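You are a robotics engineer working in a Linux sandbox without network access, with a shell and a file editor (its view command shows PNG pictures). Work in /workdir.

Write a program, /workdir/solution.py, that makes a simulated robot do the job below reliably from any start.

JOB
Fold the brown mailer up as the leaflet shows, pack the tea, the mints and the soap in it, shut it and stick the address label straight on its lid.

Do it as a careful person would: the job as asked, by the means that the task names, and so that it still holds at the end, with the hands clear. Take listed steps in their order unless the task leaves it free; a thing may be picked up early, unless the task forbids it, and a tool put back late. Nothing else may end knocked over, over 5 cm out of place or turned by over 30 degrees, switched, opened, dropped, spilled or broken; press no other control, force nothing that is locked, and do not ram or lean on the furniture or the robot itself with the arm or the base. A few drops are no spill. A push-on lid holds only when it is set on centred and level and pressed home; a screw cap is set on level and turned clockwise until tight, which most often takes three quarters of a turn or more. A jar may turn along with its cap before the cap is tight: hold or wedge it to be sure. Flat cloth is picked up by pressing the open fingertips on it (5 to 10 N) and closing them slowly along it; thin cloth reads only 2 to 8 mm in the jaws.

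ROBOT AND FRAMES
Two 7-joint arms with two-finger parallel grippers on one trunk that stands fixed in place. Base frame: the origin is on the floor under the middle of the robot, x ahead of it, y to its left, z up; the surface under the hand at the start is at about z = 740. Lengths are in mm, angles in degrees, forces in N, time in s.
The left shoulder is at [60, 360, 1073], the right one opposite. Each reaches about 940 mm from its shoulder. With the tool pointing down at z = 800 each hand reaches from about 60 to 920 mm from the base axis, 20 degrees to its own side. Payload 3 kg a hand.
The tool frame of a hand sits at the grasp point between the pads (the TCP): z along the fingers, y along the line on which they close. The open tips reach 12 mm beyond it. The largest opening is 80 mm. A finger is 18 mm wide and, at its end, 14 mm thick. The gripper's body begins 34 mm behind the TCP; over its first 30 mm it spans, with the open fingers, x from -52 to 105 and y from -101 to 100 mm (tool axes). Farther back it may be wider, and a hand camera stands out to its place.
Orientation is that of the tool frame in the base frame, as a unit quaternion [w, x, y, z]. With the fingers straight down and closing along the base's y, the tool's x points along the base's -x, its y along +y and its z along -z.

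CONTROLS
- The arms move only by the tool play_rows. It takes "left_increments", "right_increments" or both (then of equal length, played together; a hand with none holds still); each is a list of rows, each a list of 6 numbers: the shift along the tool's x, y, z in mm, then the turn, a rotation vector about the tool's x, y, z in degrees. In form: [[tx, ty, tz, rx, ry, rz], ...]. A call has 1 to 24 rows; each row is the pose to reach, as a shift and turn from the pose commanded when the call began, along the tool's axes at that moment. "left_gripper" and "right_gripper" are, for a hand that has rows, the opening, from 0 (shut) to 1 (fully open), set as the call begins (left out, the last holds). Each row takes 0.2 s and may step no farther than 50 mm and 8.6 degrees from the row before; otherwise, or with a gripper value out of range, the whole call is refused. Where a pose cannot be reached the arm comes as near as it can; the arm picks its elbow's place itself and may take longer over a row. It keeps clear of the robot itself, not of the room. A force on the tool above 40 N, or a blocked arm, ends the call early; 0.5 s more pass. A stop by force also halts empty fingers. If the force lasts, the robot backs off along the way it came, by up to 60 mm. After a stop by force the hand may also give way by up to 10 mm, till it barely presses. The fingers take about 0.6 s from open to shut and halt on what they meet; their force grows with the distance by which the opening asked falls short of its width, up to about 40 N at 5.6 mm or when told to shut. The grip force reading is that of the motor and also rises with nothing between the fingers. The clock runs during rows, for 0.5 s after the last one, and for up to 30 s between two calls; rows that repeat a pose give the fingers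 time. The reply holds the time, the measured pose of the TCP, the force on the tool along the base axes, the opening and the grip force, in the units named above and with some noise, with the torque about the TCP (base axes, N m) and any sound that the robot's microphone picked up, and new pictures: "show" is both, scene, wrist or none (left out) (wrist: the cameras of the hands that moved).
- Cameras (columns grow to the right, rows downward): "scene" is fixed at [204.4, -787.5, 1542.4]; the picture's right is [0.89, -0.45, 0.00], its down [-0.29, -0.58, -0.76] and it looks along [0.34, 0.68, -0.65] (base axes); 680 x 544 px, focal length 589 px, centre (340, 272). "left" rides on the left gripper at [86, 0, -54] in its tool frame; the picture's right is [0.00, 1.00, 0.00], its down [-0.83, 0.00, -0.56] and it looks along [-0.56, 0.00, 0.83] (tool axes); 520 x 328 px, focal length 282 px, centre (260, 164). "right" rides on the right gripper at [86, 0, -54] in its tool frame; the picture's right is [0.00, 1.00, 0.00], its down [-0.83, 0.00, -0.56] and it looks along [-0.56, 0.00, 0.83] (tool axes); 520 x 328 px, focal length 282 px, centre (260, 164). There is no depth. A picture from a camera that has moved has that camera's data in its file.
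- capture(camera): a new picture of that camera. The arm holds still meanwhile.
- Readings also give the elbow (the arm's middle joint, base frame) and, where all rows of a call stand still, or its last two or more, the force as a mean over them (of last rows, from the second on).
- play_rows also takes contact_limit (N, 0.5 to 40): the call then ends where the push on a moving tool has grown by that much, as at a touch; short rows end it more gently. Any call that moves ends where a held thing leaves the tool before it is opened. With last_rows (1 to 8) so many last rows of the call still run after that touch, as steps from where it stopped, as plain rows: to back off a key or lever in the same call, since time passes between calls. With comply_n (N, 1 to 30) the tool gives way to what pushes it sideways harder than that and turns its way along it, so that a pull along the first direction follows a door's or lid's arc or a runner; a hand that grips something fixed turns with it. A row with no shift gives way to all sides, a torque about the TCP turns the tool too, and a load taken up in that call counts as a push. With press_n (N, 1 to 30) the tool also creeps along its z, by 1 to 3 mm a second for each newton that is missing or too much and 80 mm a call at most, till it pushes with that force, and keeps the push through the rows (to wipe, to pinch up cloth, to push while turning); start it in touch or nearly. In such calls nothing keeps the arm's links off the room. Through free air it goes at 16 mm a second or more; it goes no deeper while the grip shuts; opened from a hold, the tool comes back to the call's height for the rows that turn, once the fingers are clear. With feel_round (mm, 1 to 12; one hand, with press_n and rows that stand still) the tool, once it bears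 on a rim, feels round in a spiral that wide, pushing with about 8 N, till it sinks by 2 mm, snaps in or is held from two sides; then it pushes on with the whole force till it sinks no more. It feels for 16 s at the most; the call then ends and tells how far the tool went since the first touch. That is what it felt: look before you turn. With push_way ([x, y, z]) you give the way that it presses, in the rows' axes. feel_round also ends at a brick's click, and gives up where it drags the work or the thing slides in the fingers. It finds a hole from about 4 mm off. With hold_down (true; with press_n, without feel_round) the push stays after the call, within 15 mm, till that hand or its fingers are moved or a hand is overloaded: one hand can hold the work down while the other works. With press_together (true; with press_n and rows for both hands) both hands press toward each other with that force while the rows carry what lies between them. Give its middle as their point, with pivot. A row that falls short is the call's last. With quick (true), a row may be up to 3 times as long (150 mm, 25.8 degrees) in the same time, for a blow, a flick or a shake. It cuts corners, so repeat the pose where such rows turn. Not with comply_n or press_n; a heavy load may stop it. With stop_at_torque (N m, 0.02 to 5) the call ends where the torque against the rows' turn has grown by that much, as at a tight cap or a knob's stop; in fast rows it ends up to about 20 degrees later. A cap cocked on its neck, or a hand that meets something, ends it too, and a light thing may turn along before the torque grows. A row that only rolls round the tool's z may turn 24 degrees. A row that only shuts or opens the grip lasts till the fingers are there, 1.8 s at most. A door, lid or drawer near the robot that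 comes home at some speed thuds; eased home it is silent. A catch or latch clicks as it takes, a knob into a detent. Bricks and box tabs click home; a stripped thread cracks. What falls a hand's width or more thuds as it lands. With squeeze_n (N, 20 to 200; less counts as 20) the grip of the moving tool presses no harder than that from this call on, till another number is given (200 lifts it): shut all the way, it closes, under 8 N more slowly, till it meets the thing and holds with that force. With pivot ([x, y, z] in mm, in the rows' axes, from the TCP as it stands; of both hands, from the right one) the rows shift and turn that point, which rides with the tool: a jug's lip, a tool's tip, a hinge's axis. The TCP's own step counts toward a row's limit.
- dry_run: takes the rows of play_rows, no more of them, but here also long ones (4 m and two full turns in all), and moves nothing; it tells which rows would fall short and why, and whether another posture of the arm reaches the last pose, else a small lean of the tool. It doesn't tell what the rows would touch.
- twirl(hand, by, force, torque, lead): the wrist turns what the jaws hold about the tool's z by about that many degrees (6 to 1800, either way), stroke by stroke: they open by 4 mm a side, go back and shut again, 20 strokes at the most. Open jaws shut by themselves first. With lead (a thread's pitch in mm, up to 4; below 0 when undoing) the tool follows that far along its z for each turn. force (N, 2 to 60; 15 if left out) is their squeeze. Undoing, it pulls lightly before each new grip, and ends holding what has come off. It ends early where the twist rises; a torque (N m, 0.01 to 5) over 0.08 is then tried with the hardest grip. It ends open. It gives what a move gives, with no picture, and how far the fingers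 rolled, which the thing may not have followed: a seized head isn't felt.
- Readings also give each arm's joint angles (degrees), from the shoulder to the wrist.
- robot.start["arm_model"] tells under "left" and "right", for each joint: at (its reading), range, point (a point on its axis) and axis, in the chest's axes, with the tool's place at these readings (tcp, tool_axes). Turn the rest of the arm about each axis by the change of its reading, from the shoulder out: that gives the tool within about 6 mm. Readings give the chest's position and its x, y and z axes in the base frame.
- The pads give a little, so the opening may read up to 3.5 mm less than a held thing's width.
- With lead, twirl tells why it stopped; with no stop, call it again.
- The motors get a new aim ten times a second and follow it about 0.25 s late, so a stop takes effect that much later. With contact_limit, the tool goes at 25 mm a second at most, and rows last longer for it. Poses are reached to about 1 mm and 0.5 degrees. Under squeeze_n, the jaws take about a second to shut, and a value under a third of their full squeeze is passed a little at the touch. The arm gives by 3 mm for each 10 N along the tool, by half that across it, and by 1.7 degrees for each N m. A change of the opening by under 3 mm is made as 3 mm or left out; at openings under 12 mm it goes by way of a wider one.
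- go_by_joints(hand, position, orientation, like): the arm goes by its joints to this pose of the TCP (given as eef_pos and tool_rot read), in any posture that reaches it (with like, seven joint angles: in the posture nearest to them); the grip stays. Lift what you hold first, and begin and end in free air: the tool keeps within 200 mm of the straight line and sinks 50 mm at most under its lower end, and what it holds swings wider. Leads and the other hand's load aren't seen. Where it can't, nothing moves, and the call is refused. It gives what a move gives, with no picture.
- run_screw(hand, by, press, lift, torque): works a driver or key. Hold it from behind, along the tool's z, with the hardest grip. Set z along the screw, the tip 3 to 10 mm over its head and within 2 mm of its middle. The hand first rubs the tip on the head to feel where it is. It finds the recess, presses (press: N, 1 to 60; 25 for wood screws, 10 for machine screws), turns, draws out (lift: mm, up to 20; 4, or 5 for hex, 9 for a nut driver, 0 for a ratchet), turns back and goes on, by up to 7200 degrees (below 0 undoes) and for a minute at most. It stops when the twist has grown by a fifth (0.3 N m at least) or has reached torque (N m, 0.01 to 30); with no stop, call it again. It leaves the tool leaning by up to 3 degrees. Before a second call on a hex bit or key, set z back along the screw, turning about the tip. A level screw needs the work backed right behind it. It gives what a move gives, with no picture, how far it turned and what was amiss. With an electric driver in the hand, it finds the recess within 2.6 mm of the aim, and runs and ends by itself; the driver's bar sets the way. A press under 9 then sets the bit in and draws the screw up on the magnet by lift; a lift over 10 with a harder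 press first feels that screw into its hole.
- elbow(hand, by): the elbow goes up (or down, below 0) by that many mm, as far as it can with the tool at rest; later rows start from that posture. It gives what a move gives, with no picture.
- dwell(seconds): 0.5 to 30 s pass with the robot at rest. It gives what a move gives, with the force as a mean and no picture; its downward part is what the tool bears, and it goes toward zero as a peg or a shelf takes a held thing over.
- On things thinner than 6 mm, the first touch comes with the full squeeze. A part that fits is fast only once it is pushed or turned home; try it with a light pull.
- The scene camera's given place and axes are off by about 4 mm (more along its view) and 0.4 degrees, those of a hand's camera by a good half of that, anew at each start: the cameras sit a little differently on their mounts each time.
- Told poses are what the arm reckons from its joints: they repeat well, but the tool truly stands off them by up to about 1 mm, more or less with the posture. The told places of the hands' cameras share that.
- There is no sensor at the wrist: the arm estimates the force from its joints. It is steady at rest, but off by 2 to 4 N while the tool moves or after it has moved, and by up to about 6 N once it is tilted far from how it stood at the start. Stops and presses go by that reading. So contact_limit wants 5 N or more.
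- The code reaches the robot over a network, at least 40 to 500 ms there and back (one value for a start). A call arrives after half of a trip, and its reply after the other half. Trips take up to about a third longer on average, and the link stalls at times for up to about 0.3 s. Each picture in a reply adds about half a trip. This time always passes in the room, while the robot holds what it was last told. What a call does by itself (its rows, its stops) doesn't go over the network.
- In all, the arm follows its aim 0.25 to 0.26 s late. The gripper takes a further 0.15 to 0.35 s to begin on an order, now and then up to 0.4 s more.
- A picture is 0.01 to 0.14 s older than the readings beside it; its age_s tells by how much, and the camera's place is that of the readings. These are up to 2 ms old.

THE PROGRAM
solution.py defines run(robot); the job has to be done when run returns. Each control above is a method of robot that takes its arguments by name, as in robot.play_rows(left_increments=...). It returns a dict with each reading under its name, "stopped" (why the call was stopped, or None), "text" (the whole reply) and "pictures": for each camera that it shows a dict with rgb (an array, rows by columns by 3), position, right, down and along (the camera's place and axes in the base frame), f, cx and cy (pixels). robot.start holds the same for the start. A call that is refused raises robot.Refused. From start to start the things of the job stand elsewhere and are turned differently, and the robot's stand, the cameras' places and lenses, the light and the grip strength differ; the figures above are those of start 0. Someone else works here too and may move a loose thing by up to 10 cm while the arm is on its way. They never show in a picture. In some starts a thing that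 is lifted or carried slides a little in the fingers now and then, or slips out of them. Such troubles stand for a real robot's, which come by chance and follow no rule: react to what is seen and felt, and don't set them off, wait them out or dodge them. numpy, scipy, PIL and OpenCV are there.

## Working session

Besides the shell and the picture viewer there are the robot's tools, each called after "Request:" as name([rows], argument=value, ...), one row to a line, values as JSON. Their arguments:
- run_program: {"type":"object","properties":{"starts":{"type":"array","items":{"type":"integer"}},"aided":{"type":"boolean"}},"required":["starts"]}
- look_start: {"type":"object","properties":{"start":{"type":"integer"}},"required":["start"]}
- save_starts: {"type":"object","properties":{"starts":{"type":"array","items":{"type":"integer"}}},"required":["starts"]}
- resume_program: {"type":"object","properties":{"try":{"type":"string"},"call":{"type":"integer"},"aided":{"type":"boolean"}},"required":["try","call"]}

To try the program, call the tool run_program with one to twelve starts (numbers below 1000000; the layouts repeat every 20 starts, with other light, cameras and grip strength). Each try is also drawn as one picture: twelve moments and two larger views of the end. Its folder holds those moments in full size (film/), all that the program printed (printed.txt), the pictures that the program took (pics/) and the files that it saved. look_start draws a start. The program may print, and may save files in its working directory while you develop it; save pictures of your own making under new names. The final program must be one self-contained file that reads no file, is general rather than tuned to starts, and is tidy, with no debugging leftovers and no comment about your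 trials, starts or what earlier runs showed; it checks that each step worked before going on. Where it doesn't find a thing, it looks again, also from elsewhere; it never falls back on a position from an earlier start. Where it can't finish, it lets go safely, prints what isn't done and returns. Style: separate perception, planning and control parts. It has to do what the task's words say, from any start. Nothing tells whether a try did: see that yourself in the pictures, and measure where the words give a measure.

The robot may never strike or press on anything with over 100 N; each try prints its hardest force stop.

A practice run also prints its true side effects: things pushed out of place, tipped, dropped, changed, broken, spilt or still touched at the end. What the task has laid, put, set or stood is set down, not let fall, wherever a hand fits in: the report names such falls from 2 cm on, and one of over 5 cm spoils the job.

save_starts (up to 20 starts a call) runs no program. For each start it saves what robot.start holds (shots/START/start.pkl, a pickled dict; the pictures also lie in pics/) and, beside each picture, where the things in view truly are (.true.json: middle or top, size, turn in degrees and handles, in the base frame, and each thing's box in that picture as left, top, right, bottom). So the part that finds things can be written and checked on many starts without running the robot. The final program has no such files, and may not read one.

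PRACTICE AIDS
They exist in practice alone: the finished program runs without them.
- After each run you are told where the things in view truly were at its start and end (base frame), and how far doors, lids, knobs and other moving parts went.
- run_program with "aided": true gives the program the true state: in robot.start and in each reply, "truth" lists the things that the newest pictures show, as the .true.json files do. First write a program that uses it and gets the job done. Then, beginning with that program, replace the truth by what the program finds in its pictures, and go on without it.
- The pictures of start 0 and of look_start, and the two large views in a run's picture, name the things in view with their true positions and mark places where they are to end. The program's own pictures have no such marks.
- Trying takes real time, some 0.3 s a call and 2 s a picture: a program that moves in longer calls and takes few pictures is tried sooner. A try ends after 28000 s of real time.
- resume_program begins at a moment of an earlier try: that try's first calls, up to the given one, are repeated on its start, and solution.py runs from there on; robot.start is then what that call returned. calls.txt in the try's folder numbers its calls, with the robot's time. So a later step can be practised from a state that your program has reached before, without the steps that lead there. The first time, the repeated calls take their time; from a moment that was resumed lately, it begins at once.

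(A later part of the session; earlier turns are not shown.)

Request:
run_program(starts=[22,23,27,28,30,34,37,39], aided=true)

```text
start 22: the program ran to its end; ended at 755 s after 341 calls; force stops 1, the hardest at 40 N; side effects: none; picture: runs/072_start22/film.png
truly, at the start (base frame, mm): brown mailer middle [358.0, -54.0, 741.0], turned -98.0 degrees; tea middle [476.0, 350.0, 750.0], turned 134.0 degrees; brown mailer inside top [362.0, -54.0, 743.0], turned -98.0 degrees; mints middle [364.0, 424.0, 749.0], turned -14.0 degrees; soap middle [320.0, 245.0, 750.0], turned -113.0 degrees; address label middle [428.0, -394.0, 815.0], turned -99.0 degrees; brown mailer left inner wall middle [386.0, 151.0, 741.0], turned to 0.0 degrees (shut 90.0, open 0.0); leaflet middle [787.0, -12.0, 873.0], turned -89.0 degrees; brown mailer left wall top middle [382.0, 117.0, 741.0], turned to 0.0 degrees (shut 90.0, open 0.0); brown mailer tuck flap middle [631.0, -91.0, 741.0], turned to -0.0 degrees (shut 90.0, open 0.0); brown mailer right lid wing middle [528.0, -194.0, 741.0], turned to 0.0 degrees (shut 90.0, open 0.0); brown mailer left back ear middle [467.0, 60.0, 741.0], turned to 0.0 degrees (shut 90.0, open 0.0); brown mailer lid middle [543.0, -79.0, 741.0], turned to -0.0 degrees (shut 90.0, open 0.0); brown mailer left outer wall middle [377.0, 81.0, 741.0], turned to 0.0 degrees (shut 90.0, open 0.0); brown mailer left lid wing middle [559.0, 36.0, 741.0], turned to 0.0 degrees (shut 90.0, open 0.0); brown mailer right back ear middle [432.0, -193.0, 741.0], turned to 0.0 degrees (shut 90.0, open 0.0)
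truly, at the end (base frame, mm): brown mailer middle [544.0, 120.0, 787.0], turned 91.0 degrees; tea middle [482.0, 628.0, 750.0], turned 133.0 degrees; brown mailer inside top [540.0, 120.0, 785.0], turned 91.0 degrees; mints middle [329.0, 630.0, 749.0], turned -14.0 degrees; soap middle [629.0, 629.0, 750.0], turned -111.0 degrees; address label middle [428.0, -394.0, 815.0], turned -99.0 degrees; brown mailer right front ear middle [552.0, 221.0, 859.0], turned to 87.9 degrees (shut 90.0, open 0.0); brown mailer right inner wall middle [522.0, 320.0, 803.0], turned to -0.3 degrees (shut 90.0, open 0.0); label feeder middle [468.0, -401.0, 777.0], turned -99.0 degrees; brown mailer right wall top middle [538.0, 291.0, 790.0], turned to 32.9 degrees (shut 90.0, open 0.0); brown mailer right outer wall middle [541.0, 256.0, 788.0], turned to 1.9 degrees (shut 90.0, open 0.0); brown mailer front wall middle [581.0, 120.0, 864.0], turned to 51.4 degrees (shut 90.0, open 0.0); brown mailer right back ear middle [469.0, 219.0, 769.0], turned to 87.9 degrees (shut 90.0, open 0.0); brown mailer right lid wing middle [374.0, 233.0, 742.0], turned to 0.7 degrees (shut 90.0, open 0.0)
truly, parts that move: brown mailer left inner wall turns from 90 (shut) to 0 (open) degrees: 0 at the start, 0 to 0 on the way, -0 at the end; brown mailer left wall top turns from 90 (shut) to 0 (open) degrees: 0 at the start, 0 to 0 on the way, -0 at the end; brown mailer tuck flap turns from 90 (shut) to 0 (open) degrees: -0 at the start, -0 to 0.1 on the way, 0.1 at the end; brown mailer right lid wing turns from 90 (shut) to 0 (open) degrees: 0 at the start, 0 to 0.7 on the way, 0.7 at the end; brown mailer left back ear turns from 90 (shut) to 0 (open) degrees: 0 at the start, 0 to 167.8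 on the way, 89.6 at the end; brown mailer lid turns from 90 (shut) to 0 (open) degrees: -0 at the start, -0 to 2.2 on the way, 0.3 at the end; brown mailer left outer wall turns from 90 (shut) to 0 (open) degrees: 0 at the start, 0 to 1.3 on the way, 1.2 at the end; brown mailer left lid wing turns from 90 (shut) to 0 (open) degrees: 0 at the start, 0 to 0.2 on the way, 0.1 at the end
raise the walls: stopped in row 6 (right hand): the force on the tool passed its limit at 40 N (the readings are from after the stop) (hand on the other arm); the commanded pose is now the measured one
raise the walls: no clear way for the left arm
not done: raise the walls
not done: lock the second side wall
not done: fold 2 of the wings
not done: set the box upright
not done: pack the tea, mints, soap
not done: shut the lid
not done: take the label
not done: stick the label on

start 23: the program ran to its end; ended at 96 s after 65 calls; force stops 0; side effects: none; picture: runs/072_start23/film.png
truly, at the start (base frame, mm): brown mailer middle [328.0, 74.0, 741.0], turned -97.0 degrees; tea middle [454.0, 366.0, 750.0], turned 59.0 degrees; brown mailer inside top [332.0, 74.0, 743.0], turned -97.0 degrees; mints middle [534.0, 253.0, 749.0], turned -172.0 degrees; soap middle [303.0, 391.0, 750.0], turned 126.0 degrees; address label middle [615.0, -275.0, 815.0], turned -91.0 degrees; brown mailer right lid wing middle [501.0, -62.0, 741.0], turned to 0.0 degrees (shut 90.0, open 0.0); brown mailer right back ear middle [406.0, -63.0, 741.0], turned to 0.0 degrees (shut 90.0, open 0.0); brown mailer lid middle [513.0, 53.0, 741.0], turned to -0.0 degrees (shut 90.0, open 0.0); brown mailer back wall middle [422.0, 64.0, 741.0], turned to -0.0 degrees (shut 90.0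, open 0.0); brown mailer tuck flap middle [602.0, 43.0, 741.0], turned to -0.0 degrees (shut 90.0, open 0.0); brown mailer right outer wall middle [313.0, -61.0, 741.0], turned to 0.0 degrees (shut 90.0, open 0.0); brown mailer right wall top middle [309.0, -96.0, 741.0], turned to 0.0 degrees (shut 90.0, open 0.0); brown mailer right inner wall middle [305.0, -131.0, 741.0], turned to 0.0 degrees (shut 90.0, open 0.0); brown mailer left lid wing middle [527.0, 169.0, 741.0], turned to 0.0 degrees (shut 90.0, open 0.0); brown mailer left back ear middle [435.0, 191.0, 741.0], turned to 0.0 degrees (shut 90.0, open 0.0)
truly, at the end (base frame, mm): brown mailer middle [328.0, 74.0, 741.0], turned -97.0 degrees; tea middle [454.0, 366.0, 750.0], turned 59.0 degrees; brown mailer inside top [332.0, 74.0, 743.0], turned -97.0 degrees; mints middle [534.0, 253.0, 749.0], turned -172.0 degrees; soap middle [303.0, 391.0, 750.0], turned 126.0 degrees; address label middle [615.0, -275.0, 815.0], turned -91.0 degrees; label feeder middle [655.0, -276.0, 777.0], turned -91.0 degrees; brown mailer left inner wall middle [352.0, 280.0, 741.0], turned to 0.0 degrees (shut 90.0, open 0.0); brown mailer left wall top middle [348.0, 245.0, 741.0], turned to 0.0 degrees (shut 90.0, open 0.0); brown mailer left back ear middle [435.0, 191.0, 741.0], turned to 0.0 degrees (shut 90.0, open 0.0); brown mailer left lid wing middle [527.0, 169.0, 741.0], turned to 0.0 degrees (shut 90.0, open 0.0); brown mailer left outer wall middle [343.0, 210.0, 741.0], turned to 0.0 degrees (shut 90.0, open 0.0)
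truly, parts that move: brown mailer right lid wing turns from 90 (shut) to 0 (open) degrees: 0 at the start, 0 to 0 on the way, 0 at the end; brown mailer right back ear turns from 90 (shut) to 0 (open) degrees: 0 at the start, 0 to 0 on the way, 0 at the end; brown mailer lid turns from 90 (shut) to 0 (open) degrees: -0 at the start, -0 to -0 on the way, -0 at the end; brown mailer back wall turns from 90 (shut) to 0 (open) degrees: -0 at the start, -0 to -0 on the way, -0 at the end; brown mailer tuck flap turns from 90 (shut) to 0 (open) degrees: -0 at the start, -0 to -0 on the way, -0 at the end; brown mailer right outer wall turns from 90 (shut) to 0 (open) degrees: 0 at the start, 0 to 0 on the way, 0 at the end; brown mailer right wall top turns from 90 (shut) to 0 (open) degrees: 0 at the start, 0 to 0 on the way, 0 at the end; brown mailer right inner wall turns from 90 (shut) to 0 (open) degrees: 0 at the start, 0 to 0 on the way, 0 at the end
fold 4 of the ears: it found no way there; nothing moved
fold 4 of the ears: it found no way there; nothing moved
fold 4 of the ears: it found no way there; nothing moved
not done: fold 4 of the ears
not done: raise the walls
not done: lock the second side wall
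not done: fold 2 of the wings
not done: set the box upright
not done: pack the tea, mints, soap
not done: shut the lid
not done: take the label
not done: stick the label on

start 27: the program ran to its end; ended at 653 s after 322 calls; force stops 2, the hardest at 48 N; side effects: none; picture: runs/072_start27/film.png
truly, at the start (base frame, mm): brown mailer middle [577.0, -140.0, 741.0], turned -2.0 degrees; tea middle [679.0, 250.0, 750.0], turned 70.0 degrees; brown mailer inside top [577.0, -136.0, 743.0], turned -2.0 degrees; mints middle [443.0, 245.0, 749.0], turned -30.0 degrees; soap middle [630.0, 344.0, 750.0], turned -92.0 degrees; address label middle [530.0, -432.0, 815.0], turned -109.0 degrees; brown mailer tuck flap middle [588.0, 135.0, 741.0], turned to -0.0 degrees (shut 90.0, open 0.0); brown mailer front wall middle [573.0, -234.0, 741.0], turned to 0.0 degrees (shut 90.0, open 0.0); brown mailer left front ear middle [446.0, -227.0, 741.0], turned to -0.0 degrees (shut 90.0, open 0.0); label feeder middle [569.0, -445.0, 777.0], turned -109.0 degrees; brown mailer lid middle [585.0, 46.0, 741.0], turned to -0.0 degrees (shut 90.0, open 0.0); brown mailer left lid wing middle [469.0, 52.0, 741.0], turned to 0.0 degrees (shut 90.0, open 0.0); brown mailer left outer wall middle [441.0, -134.0, 741.0], turned to -0.0 degrees (shut 90.0, open 0.0); brown mailer right front ear middle [701.0, -238.0, 741.0], turned to -0.0 degrees (shut 90.0, open 0.0); brown mailer left wall top middle [405.0, -133.0, 741.0], turned to -0.0 degrees (shut 90.0, open 0.0); brown mailer right lid wing middle [701.0, 42.0, 741.0], turned to 0.0 degrees (shut 90.0, open 0.0)
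truly, at the end (base frame, mm): brown mailer middle [593.0, -26.0, 785.0], turned 30.0 degrees; tea middle [679.0, 250.0, 750.0], turned 70.0 degrees; brown mailer inside top [591.0, -23.0, 784.0], turned 30.0 degrees; mints middle [451.0, 509.0, 749.0], turned -31.0 degrees; soap middle [630.0, 344.0, 750.0], turned -92.0 degrees; address label middle [530.0, -432.0, 815.0], turned -109.0 degrees; label feeder middle [569.0, -445.0, 777.0], turned -109.0 degrees; brown mailer left front ear middle [513.0, -88.0, 857.0], turned to 89.6 degrees (shut 90.0, open 0.0); brown mailer tuck flap middle [462.0, 196.0, 742.0], turned to 0.0 degrees (shut 90.0, open 0.0); brown mailer left inner wall middle [426.0, -73.0, 829.0], turned to 14.1 degrees (shut 90.0, open 0.0); brown mailer front wall middle [613.0, -60.0, 861.0], turned to 51.4 degrees (shut 90.0, open 0.0); brown mailer left wall top middle [441.0, -93.0, 804.0], turned to 51.4 degrees (shut 90.0, open 0.0); brown mailer left outer wall middle [473.0, -87.0, 793.0], turned to 21.2 degrees (shut 90.0, open 0.0)
truly, parts that move: brown mailer tuck flap turns from 90 (shut) to 0 (open) degrees: -0 at the start, -0 to -0 on the way, 0 at the end; brown mailer front wall turns from 90 (shut) to 0 (open) degrees: 0 at the start, -5.1 to 92.2 on the way, 51.4 at the end; brown mailer left front ear turns from 90 (shut) to 0 (open) degrees: -0 at the start, -0 to 167 on the way, 89.6 at the end; brown mailer lid turns from 90 (shut) to 0 (open) degrees: -0 at the start, -0 to 2.3 on the way, 0 at the end; brown mailer left lid wing turns from 90 (shut) to 0 (open) degrees: 0 at the start, 0 to 0.6 on the way, 0.6 at the end; brown mailer left outer wall turns from 90 (shut) to 0 (open) degrees: -0 at the start, -0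 to 89.6 on the way, 21.2 at the end; brown mailer right front ear turns from 90 (shut) to 0 (open) degrees: -0 at the start, -0 to 167.8 on the way, 90.1 at the end; brown mailer left wall top turns from 90 (shut) to 0 (open) degrees: -0 at the start, -0 to 88.1 on the way, 51.4 at the end
fold 3 of the ears: stopped in row 7 (right hand): the force on the tool passed its limit at 40 N (the readings are from after the stop); the commanded pose is now the measured one
raise the walls: stopped in row 19 (right hand): the force on the tool passed its limit at 48 N (the readings are from after the stop); the commanded pose is now the measured one
raise the walls: the mailer is not to be made out
not done: raise the walls
not done: lock the second side wall
not done: fold 2 of the wings
not done: set the box upright
not done: pack the tea, mints, soap
not done: shut the lid
not done: take the label
not done: stick the label on

start 28: the program ran to its end; ended at 937 s after 496 calls; force stops 0; side effects: none; picture: runs/072_start28/film.png
truly, at the start (base frame, mm): brown mailer middle [438.0, 134.0, 741.0], turned -173.0 degrees; tea middle [473.0, 412.0, 750.0], turned -166.0 degrees; brown mailer inside top [439.0, 130.0, 743.0], turned -173.0 degrees; mints middle [323.0, 460.0, 749.0], turned -17.0 degrees; soap middle [373.0, 314.0, 750.0], turned -35.0 degrees; address label middle [363.0, -315.0, 815.0], turned -54.0 degrees; brown mailer left back ear middle [576.0, 57.0, 741.0], turned to 0.0 degrees (shut 90.0, open 0.0); brown mailer left lid wing middle [577.0, -38.0, 741.0], turned to 0.0 degrees (shut 90.0, open 0.0); brown mailer back wall middle [450.0, 40.0, 741.0], turned to -0.0 degrees (shut 90.0, open 0.0); brown mailer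 left outer wall middle [573.0, 150.0, 741.0], turned to 0.0 degrees (shut 90.0, open 0.0); brown mailer lid middle [461.0, -51.0, 741.0], turned to -0.0 degrees (shut 90.0, open 0.0); brown mailer left wall top middle [609.0, 155.0, 741.0], turned to 0.0 degrees (shut 90.0, open 0.0); brown mailer left inner wall middle [644.0, 159.0, 741.0], turned to 0.0 degrees (shut 90.0, open 0.0); brown mailer tuck flap middle [472.0, -139.0, 741.0], turned to -0.0 degrees (shut 90.0, open 0.0); brown mailer left front ear middle [553.0, 241.0, 741.0], turned to -0.0 degrees (shut 90.0, open 0.0); brown mailer front wall middle [427.0, 227.0, 741.0], turned to 0.0 degrees (shut 90.0, open 0.0)
truly, at the end (base frame, mm): address label middle [363.0, -315.0, 815.0], turned -54.0 degrees; label feeder middle [396.0, -291.0, 777.0], turned -54.0 degrees; brown mailer front wall middle [516.0, 125.0, 774.0], turned to 89.2 degrees (shut 90.0, open 0.0)
truly, parts that move: brown mailer left back ear turns from 90 (shut) to 0 (open) degrees: 0 at the start, 0 to 166.9 on the way, 89.6 at the end; brown mailer left lid wing turns from 90 (shut) to 0 (open) degrees: 0 at the start, 0 to 165.6 on the way, 89.1 at the end; brown mailer back wall turns from 90 (shut) to 0 (open) degrees: -0 at the start, -0 to 91.2 on the way, 91.1 at the end; brown mailer left outer wall turns from 90 (shut) to 0 (open) degrees: 0 at the start, 0 to 90.4 on the way, 89.6 at the end; brown mailer lid turns from 90 (shut) to 0 (open) degrees: -0 at the start, -0.9 to 91.1 on the way, 91.1 at the end; brown mailer left wall top turns from 90 (shut) to 0 (open) degrees: 0 at the start, 0 to 99.3 on the way, 88.5 at the end; brown mailer left inner wall turns from 90 (shut) to 0 (open) degrees: 0 at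 the start, 0 to 110.7 on the way, 90.9 at the end; brown mailer tuck flap turns from 90 (shut) to 0 (open) degrees: -0 at the start, -0 to 101.1 on the way, 88.5 at the end

start 30: the program ran to its end; ended at 838 s after 388 calls; force stops 1, the hardest at 40 N; side effects: none; picture: runs/072_start30/film.png
truly, at the start (base frame, mm): brown mailer middle [345.0, 65.0, 741.0], turned -68.0 degrees; tea middle [357.0, 426.0, 750.0], turned 84.0 degrees; brown mailer inside top [348.0, 67.0, 743.0], turned -68.0 degrees; mints middle [606.0, 312.0, 749.0], turned -145.0 degrees; soap middle [491.0, 452.0, 750.0], turned 38.0 degrees; address label middle [453.0, -325.0, 815.0], turned -69.0 degrees; brown mailer right lid wing middle [562.0, 28.0, 741.0], turned to 0.0 degrees (shut 90.0, open 0.0); leaflet middle [790.0, 157.0, 873.0], turned -100.0 degrees; brown mailer right back ear middle [478.0, -18.0, 741.0], turned to 0.0 degrees (shut 90.0, open 0.0); brown mailer lid middle [517.0, 135.0, 741.0], turned to -0.0 degrees (shut 90.0, open 0.0); brown mailer tuck flap middle [600.0, 168.0, 741.0], turned to -0.0 degrees (shut 90.0, open 0.0); brown mailer back wall middle [432.0, 100.0, 741.0], turned to -0.0 degrees (shut 90.0, open 0.0); brown mailer right wall top middle [409.0, -94.0, 741.0], turned to 0.0 degrees (shut 90.0, open 0.0); brown mailer right inner wall middle [422.0, -127.0, 741.0], turned to 0.0 degrees (shut 90.0, open 0.0); brown mailer right outer wall middle [396.0, -61.0, 741.0], turned to 0.0 degrees (shut 90.0, open 0.0); brown mailer left lid wing middle [474.0, 243.0, 741.0], turned to 0.0 degrees (shut 90.0, open 0.0)
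truly, at the end (base frame, mm): brown mailer middle [547.0, -53.0, 788.0], turned 100.0 degrees; brown mailer inside top [543.0, -54.0, 786.0], turned 100.0 degrees; address label middle [453.0, -325.0, 815.0], turned -69.0 degrees; label feeder middle [491.0, -311.0, 777.0], turned -69.0 degrees; brown mailer left front ear middle [573.0, -150.0, 858.0], turned to 89.7 degrees (shut 90.0, open 0.0); brown mailer left inner wall middle [585.0, -256.0, 787.0], turned to -0.3 degrees (shut 90.0, open 0.0); brown mailer left wall top middle [578.0, -222.0, 788.0], turned to -0.3 degrees (shut 90.0, open 0.0); brown mailer left outer wall middle [572.0, -187.0, 788.0], turned to -0.5 degrees (shut 90.0, open 0.0); brown mailer right inner wall middle [493.0, 140.0, 804.0], turned to 0.3 degrees (shut 90.0, open 0.0); brown mailer left back ear middle [493.0, -164.0, 770.0], turned to 90.6 degrees (shut 90.0, open 0.0); brown mailer right wall top middle [513.0, 115.0, 790.0], turned to 34.1 degrees (shut 90.0, open 0.0); brown mailer right front ear middle [536.0, 48.0, 858.0], turned to 87.3 degrees (shut 90.0, open 0.0); brown mailer left lid wing middle [404.0, -198.0, 742.0], turned to 0.2 degrees (shut 90.0, open 0.0); brown mailer front wall middle [581.0, -47.0, 865.0], turned to 54.1 degrees (shut 90.0, open 0.0)
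truly, parts that move: brown mailer right lid wing turns from 90 (shut) to 0 (open) degrees: 0 at the start, 0 to 0.4 on the way, 0.4 at the end; brown mailer right back ear turns from 90 (shut) to 0 (open) degrees: 0 at the start, 0 to 168.2 on the way, 90.5 at the end; brown mailer lid turns from 90 (shut) to 0 (open) degrees: -0 at the start, -0 to 2.2 on the way, 0.3 at the end; brown mailer tuck flap turns from 90 (shut) to 0 (open) degrees: -0 at the start, -0 to -0 on the way, 0 at the end; brown mailer back wall turns from 90 (shut) to 0 (open) degrees: -0 at the start, -0 to 92.2 on the way, 47.5 at the end; brown mailer right wall top turns from 90 (shut) to 0 (open) degrees: 0 at the start, 0 to 34.2 on the way, 34.1 at the end; brown mailer right inner wall turns from 90 (shut) to 0 (open) degrees: 0 at the start, 0 to 0.3 on the way, 0.3 at the end; brown mailer right outer wall turns from 90 (shut) to 0 (open) degrees: 0 at the start, 0 to 9 on the way, 1.6 at the end
raise the walls: stopped in row 6 (left hand): the force on the tool passed its limit at 40 N (the readings are from after the stop); the commanded pose is now the measured one
not done: raise the walls
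not done: lock the second side wall
not done: fold 2 of the wings
not done: set the box upright
not done: pack the tea, mints, soap
not done: shut the lid
not done: take the label
not done: stick the label on

start 34: the program ran to its end; ended at 328 s after 154 calls; force stops 0; side effects: none; picture: runs/072_start34/film.png
truly, at the start (base frame, mm): brown mailer middle [410.0, -25.0, 741.0], turned -49.0 degrees; tea middle [355.0, 259.0, 750.0], turned 60.0 degrees; brown mailer inside top [413.0, -22.0, 743.0], turned -49.0 degrees; mints middle [601.0, 302.0, 749.0], turned 69.0 degrees; soap middle [342.0, 359.0, 750.0], turned -35.0 degrees; address label middle [574.0, -381.0, 815.0], turned -80.0 degrees; brown mailer right back ear middle [563.0, -61.0, 741.0], turned to 0.0 degrees (shut 90.0, open 0.0); brown mailer right outer wall middle [498.0, -128.0, 741.0], turned to 0.0 degrees (shut 90.0, open 0.0); brown mailer right wall top middle [522.0, -155.0, 741.0], turned to 0.0 degrees (shut 90.0, open 0.0); brown mailer right inner wall middle [545.0, -182.0, 741.0], turned to 0.0 degrees (shut 90.0, open 0.0); brown mailer right lid wing middle [628.0, 9.0, 741.0], turned to 0.0 degrees (shut 90.0, open 0.0); brown mailer right front ear middle [422.0, -182.0, 741.0], turned to -0.0 degrees (shut 90.0, open 0.0); brown mailer left lid wing middle [477.0, 185.0, 741.0], turned to 0.0 degrees (shut 90.0, open 0.0); brown mailer back wall middle [482.0, 37.0, 741.0], turned to -0.0 degrees (shut 90.0, open 0.0); brown mailer lid middle [552.0, 97.0, 741.0], turned to -0.0 degrees (shut 90.0, open 0.0); brown mailer front wall middle [339.0, -86.0, 741.0], turned to 0.0 degrees (shut 90.0, open 0.0)
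truly, at the end (base frame, mm): brown mailer middle [409.0, -24.0, 742.0], turned -49.0 degrees; tea middle [355.0, 259.0, 750.0], turned 60.0 degrees; brown mailer inside top [412.0, -21.0, 743.0], turned -49.0 degrees; mints middle [601.0, 302.0, 749.0], turned 69.0 degrees; soap middle [342.0, 359.0, 750.0], turned -35.0 degrees; address label middle [574.0, -381.0, 815.0], turned -80.0 degrees; label feeder middle [614.0, -374.0, 777.0], turned -80.0 degrees; brown mailer right front ear middle [403.0, -159.0, 769.0], turned to 91.8 degrees (shut 90.0, open 0.0); brown mailer left lid wing middle [475.0, 186.0, 742.0], turned to 0.0 degrees (shut 90.0, open 0.0); brown mailer right inner wall middle [544.0, -181.0, 742.0], turned to -0.0 degrees (shut 90.0, open 0.0)
truly, parts that move: brown mailer right back ear turns from 90 (shut) to 0 (open) degrees: 0 at the start, 0 to 167.6 on the way, 90.9 at the end; brown mailer right outer wall turns from 90 (shut) to 0 (open) degrees: 0 at the start, 0 to 0 on the way, 0 at the end; brown mailer right wall top turns from 90 (shut) to 0 (open) degrees: 0 at the start, 0 to 0 on the way, -0 at the end; brown mailer right inner wall turns from 90 (shut) to 0 (open) degrees: 0 at the start, 0 to 0 on the way, -0 at the end; brown mailer right lid wing turns from 90 (shut) to 0 (open) degrees: 0 at the start, 0 to 0 on the way, 0 at the end; brown mailer right front ear turns from 90 (shut) to 0 (open) degrees: -0 at the start, -0 to 168.7 on the way, 91.8 at the end; brown mailer left lid wing turns from 90 (shut) to 0 (open) degrees: 0 at the start, 0 to 0 on the way, 0 at the end; brown mailer back wall turns from 90 (shut) to 0 (open) degrees: -0 at the start, -0 to -0 on the way, -0 at the end
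fold 1 of the ears: it found no way there; nothing moved
fold 1 of the ears: it found no way there; nothing moved
fold 1 of the ears: it found no way there; nothing moved
not done: fold 1 of the ears
not done: raise the walls
not done: lock the second side wall
not done: fold 2 of the wings
not done: set the box upright
not done: pack the tea, mints, soap
not done: shut the lid
not done: take the label
not done: stick the label on

start 37: the program ran to its end; ended at 779 s after 406 calls; force stops 0; side effects: none; picture: runs/072_start37/film.png
truly, at the start (base frame, mm): brown mailer middle [558.0, 52.0, 741.0], turned -154.0 degrees; tea middle [604.0, 303.0, 750.0], turned -15.0 degrees; brown mailer inside top [559.0, 48.0, 743.0], turned -154.0 degrees; mints middle [441.0, 345.0, 749.0], turned 57.0 degrees; soap middle [467.0, 258.0, 750.0], turned -15.0 degrees; address label middle [467.0, -412.0, 815.0], turned -104.0 degrees; brown mailer lid middle [640.0, -115.0, 741.0], turned to -0.0 degrees (shut 90.0, open 0.0); brown mailer right lid wing middle [536.0, -168.0, 741.0], turned to 0.0 degrees (shut 90.0, open 0.0); brown mailer tuck flap middle [679.0, -195.0, 741.0], turned to -0.0 degrees (shut 90.0, open 0.0); brown mailer back wall middle [599.0, -33.0, 741.0], turned to -0.0 degrees (shut 90.0, open 0.0); brown mailer left front ear middle [631.0, 191.0, 741.0], turned to -0.0 degrees (shut 90.0, open 0.0); brown mailer right back ear middle [484.0, -88.0, 741.0], turned to 0.0 degrees (shut 90.0, open 0.0); brown mailer left lid wing middle [745.0, -65.0, 741.0], turned to 0.0 degrees (shut 90.0, open 0.0); brown mailer front wall middle [516.0, 136.0, 741.0], turned to 0.0 degrees (shut 90.0, open 0.0); brown mailer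 left back ear middle [713.0, 25.0, 741.0], turned to 0.0 degrees (shut 90.0, open 0.0); brown mailer right outer wall middle [436.0, -8.0, 741.0], turned to 0.0 degrees (shut 90.0, open 0.0)
truly, at the end (base frame, mm): address label middle [467.0, -412.0, 815.0], turned -104.0 degrees; label feeder middle [506.0, -422.0, 777.0], turned -104.0 degrees; brown mailer right wall top middle [432.0, -142.0, 807.0], turned to 80.2 degrees (shut 90.0, open 0.0); brown mailer right outer wall middle [432.0, -145.0, 774.0], turned to 89.7 degrees (shut 90.0, open 0.0); brown mailer right inner wall middle [432.0, -138.0, 776.0], turned to 99.0 degrees (shut 90.0, open 0.0)
truly, parts that move: brown mailer lid turns from 90 (shut) to 0 (open) degrees: -0 at the start, -1.1 to 91 on the way, 91 at the end; brown mailer right lid wing turns from 90 (shut) to 0 (open) degrees: 0 at the start, 0 to 165.7 on the way, 89.2 at the end; brown mailer tuck flap turns from 90 (shut) to 0 (open) degrees: -0 at the start, -0 to 101.2 on the way, 88.6 at the end; brown mailer back wall turns from 90 (shut) to 0 (open) degrees: -0 at the start, -0.3 to 91.2 on the way, 91.2 at the end; brown mailer left front ear turns from 90 (shut) to 0 (open) degrees: -0 at the start, -0 to 168.6 on the way, 89.5 at the end; brown mailer right back ear turns from 90 (shut) to 0 (open) degrees: 0 at the start, 0 to 167.5 on the way, 89.6 at the end; brown mailer left lid wing turns from 90 (shut) to 0 (open) degrees: 0 at the start, 0 to 165 on the way, 89.1 at the end; brown mailer front wall turns from 90 (shut) to 0 (open) degrees: 0 at the start, -2 to 91.2 on the way, 89.2 at the end

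start 39: the program ran to its end; ended at 726 s after 357 calls; force stops 0; side effects: none; picture: runs/072_start39/film.png
truly, at the start (base frame, mm): brown mailer middle [535.0, -46.0, 741.0], turned -116.0 degrees; tea middle [669.0, 298.0, 750.0], turned -90.0 degrees; brown mailer inside top [539.0, -48.0, 743.0], turned -116.0 degrees; mints middle [578.0, 339.0, 749.0], turned -113.0 degrees; soap middle [475.0, 239.0, 750.0], turned 70.0 degrees; brown mailer lid middle [702.0, -128.0, 741.0], turned to -0.0 degrees (shut 90.0, open 0.0); brown mailer back wall middle [620.0, -87.0, 741.0], turned to -0.0 degrees (shut 90.0, open 0.0); brown mailer right lid wing middle [652.0, -233.0, 741.0], turned to 0.0 degrees (shut 90.0, open 0.0); brown mailer right back ear middle [562.0, -201.0, 741.0], turned to 0.0 degrees (shut 90.0, open 0.0); brown mailer tuck flap middle [782.0, -167.0, 741.0], turned to -0.0 degrees (shut 90.0, open 0.0); brown mailer left lid wing middle [754.0, -24.0, 741.0], turned to 0.0 degrees (shut 90.0, open 0.0); brown mailer left inner wall middle [626.0, 140.0, 741.0], turned to 0.0 degrees (shut 90.0, open 0.0); brown mailer left back ear middle [674.0, 28.0, 741.0], turned to 0.0 degrees (shut 90.0, open 0.0); brown mailer left front ear middle [508.0, 109.0, 741.0], turned to -0.0 degrees (shut 90.0, open 0.0); brown mailer right outer wall middle [475.0, -168.0, 741.0], turned to 0.0 degrees (shut 90.0, open 0.0); brown mailer left wall top middle [611.0, 108.0, 741.0], turned to 0.0 degrees (shut 90.0, open 0.0)
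truly, at the end (base frame, mm): brown mailer middle [411.0, 21.0, 741.0], turned -89.0 degrees; tea middle [669.0, 298.0, 750.0], turned -90.0 degrees; brown mailer inside top [415.0, 21.0, 743.0], turned -89.0 degrees; mints middle [578.0, 339.0, 749.0], turned -113.0 degrees; soap middle [480.0, 631.0, 750.0], turned 69.0 degrees; address label middle [499.0, -409.0, 815.0], turned -92.0 degrees; label feeder middle [540.0, -411.0, 777.0], turned -92.0 degrees; brown mailer left lid wing middle [445.0, 114.0, 867.0], turned to 90.4 degrees (shut 90.0, open 0.0); brown mailer tuck flap middle [472.0, 22.0, 955.0], turned to 0.3 degrees (shut 90.0, open 0.0); brown mailer right lid wing middle [450.0, -70.0, 867.0], turned to 89.5 degrees (shut 90.0, open 0.0); brown mailer left wall top middle [408.0, 121.0, 807.0], turned to 89.5 degrees (shut 90.0, open 0.0); brown mailer left outer wall middle [408.0, 124.0, 774.0], turned to 89.6 degrees (shut 90.0, open 0.0); brown mailer lid middle [472.0, 22.0, 866.0], turned to -0.1 degrees (shut 90.0, open 0.0); brown mailer right wall top middle [413.0, -79.0, 807.0], turned to 80.5 degrees (shut 90.0, open 0.0); brown mailer left inner wall middle [408.0, 117.0, 775.0], turned to 89.9 degrees (shut 90.0, open 0.0)
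truly, parts that move: brown mailer lid turns from 90 (shut) to 0 (open) degrees: -0 at the start, -0.8 to 1 on the way, -0.1 at the end; brown mailer back wall turns from 90 (shut) to 0 (open) degrees: -0 at the start, -0.2 to 90.6 on the way, 90.2 at the end; brown mailer right lid wing turns from 90 (shut) to 0 (open) degrees: 0 at the start, 0 to 165.7 on the way, 89.5 at the end; brown mailer right back ear turns from 90 (shut) to 0 (open) degrees: 0 at the start, 0 to 168.4 on the way, 89.6 at the end; brown mailer tuck flap turns from 90 (shut) to 0 (open) degrees: -0 at the start, -0 to 0.3 on the way, 0.3 at the end; brown mailer left lid wing turns from 90 (shut) to 0 (open) degrees: 0 at the start, 0 to 167.2 on the way, 90.4 at the end; brown mailer left inner wall turns from 90 (shut) to 0 (open) degrees: 0 at the start, 0 to 110.4 on the way, 89.9 at the end; brown mailer left back ear turns from 90 (shut) to 0 (open) degrees: 0 at the start, 0 to 167.3 on the way, 89.5 at the end
pack the tea, mints, soap: it found no way there; nothing moved
pack the tea, mints, soap: it found no way there; nothing moved
pack the tea, mints, soap: it found no way there; nothing moved
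not done: pack the tea, mints, soap
not done: shut the lid
not done: take the label
not done: stick the label on
```

```bash
cd /workdir && ls runs | tail -12 && wc -l src/*
```

```text
068_start1
069_start0
070_start2
071_start2
072_start22
072_start23
072_start27
072_start28
072_start30
072_start34
072_start37
072_start39
  127 src/10_geometry.py
  202 src/20_things.py
  310 src/30_perception.py
  123 src/40_arm.py
  271 src/50_moves.py
  216 src/60_placement.py
   91 src/65_acts.py
   92 src/70_control.py
  291 src/75_bench.py
  309 src/80_job.py
 2032 total
```

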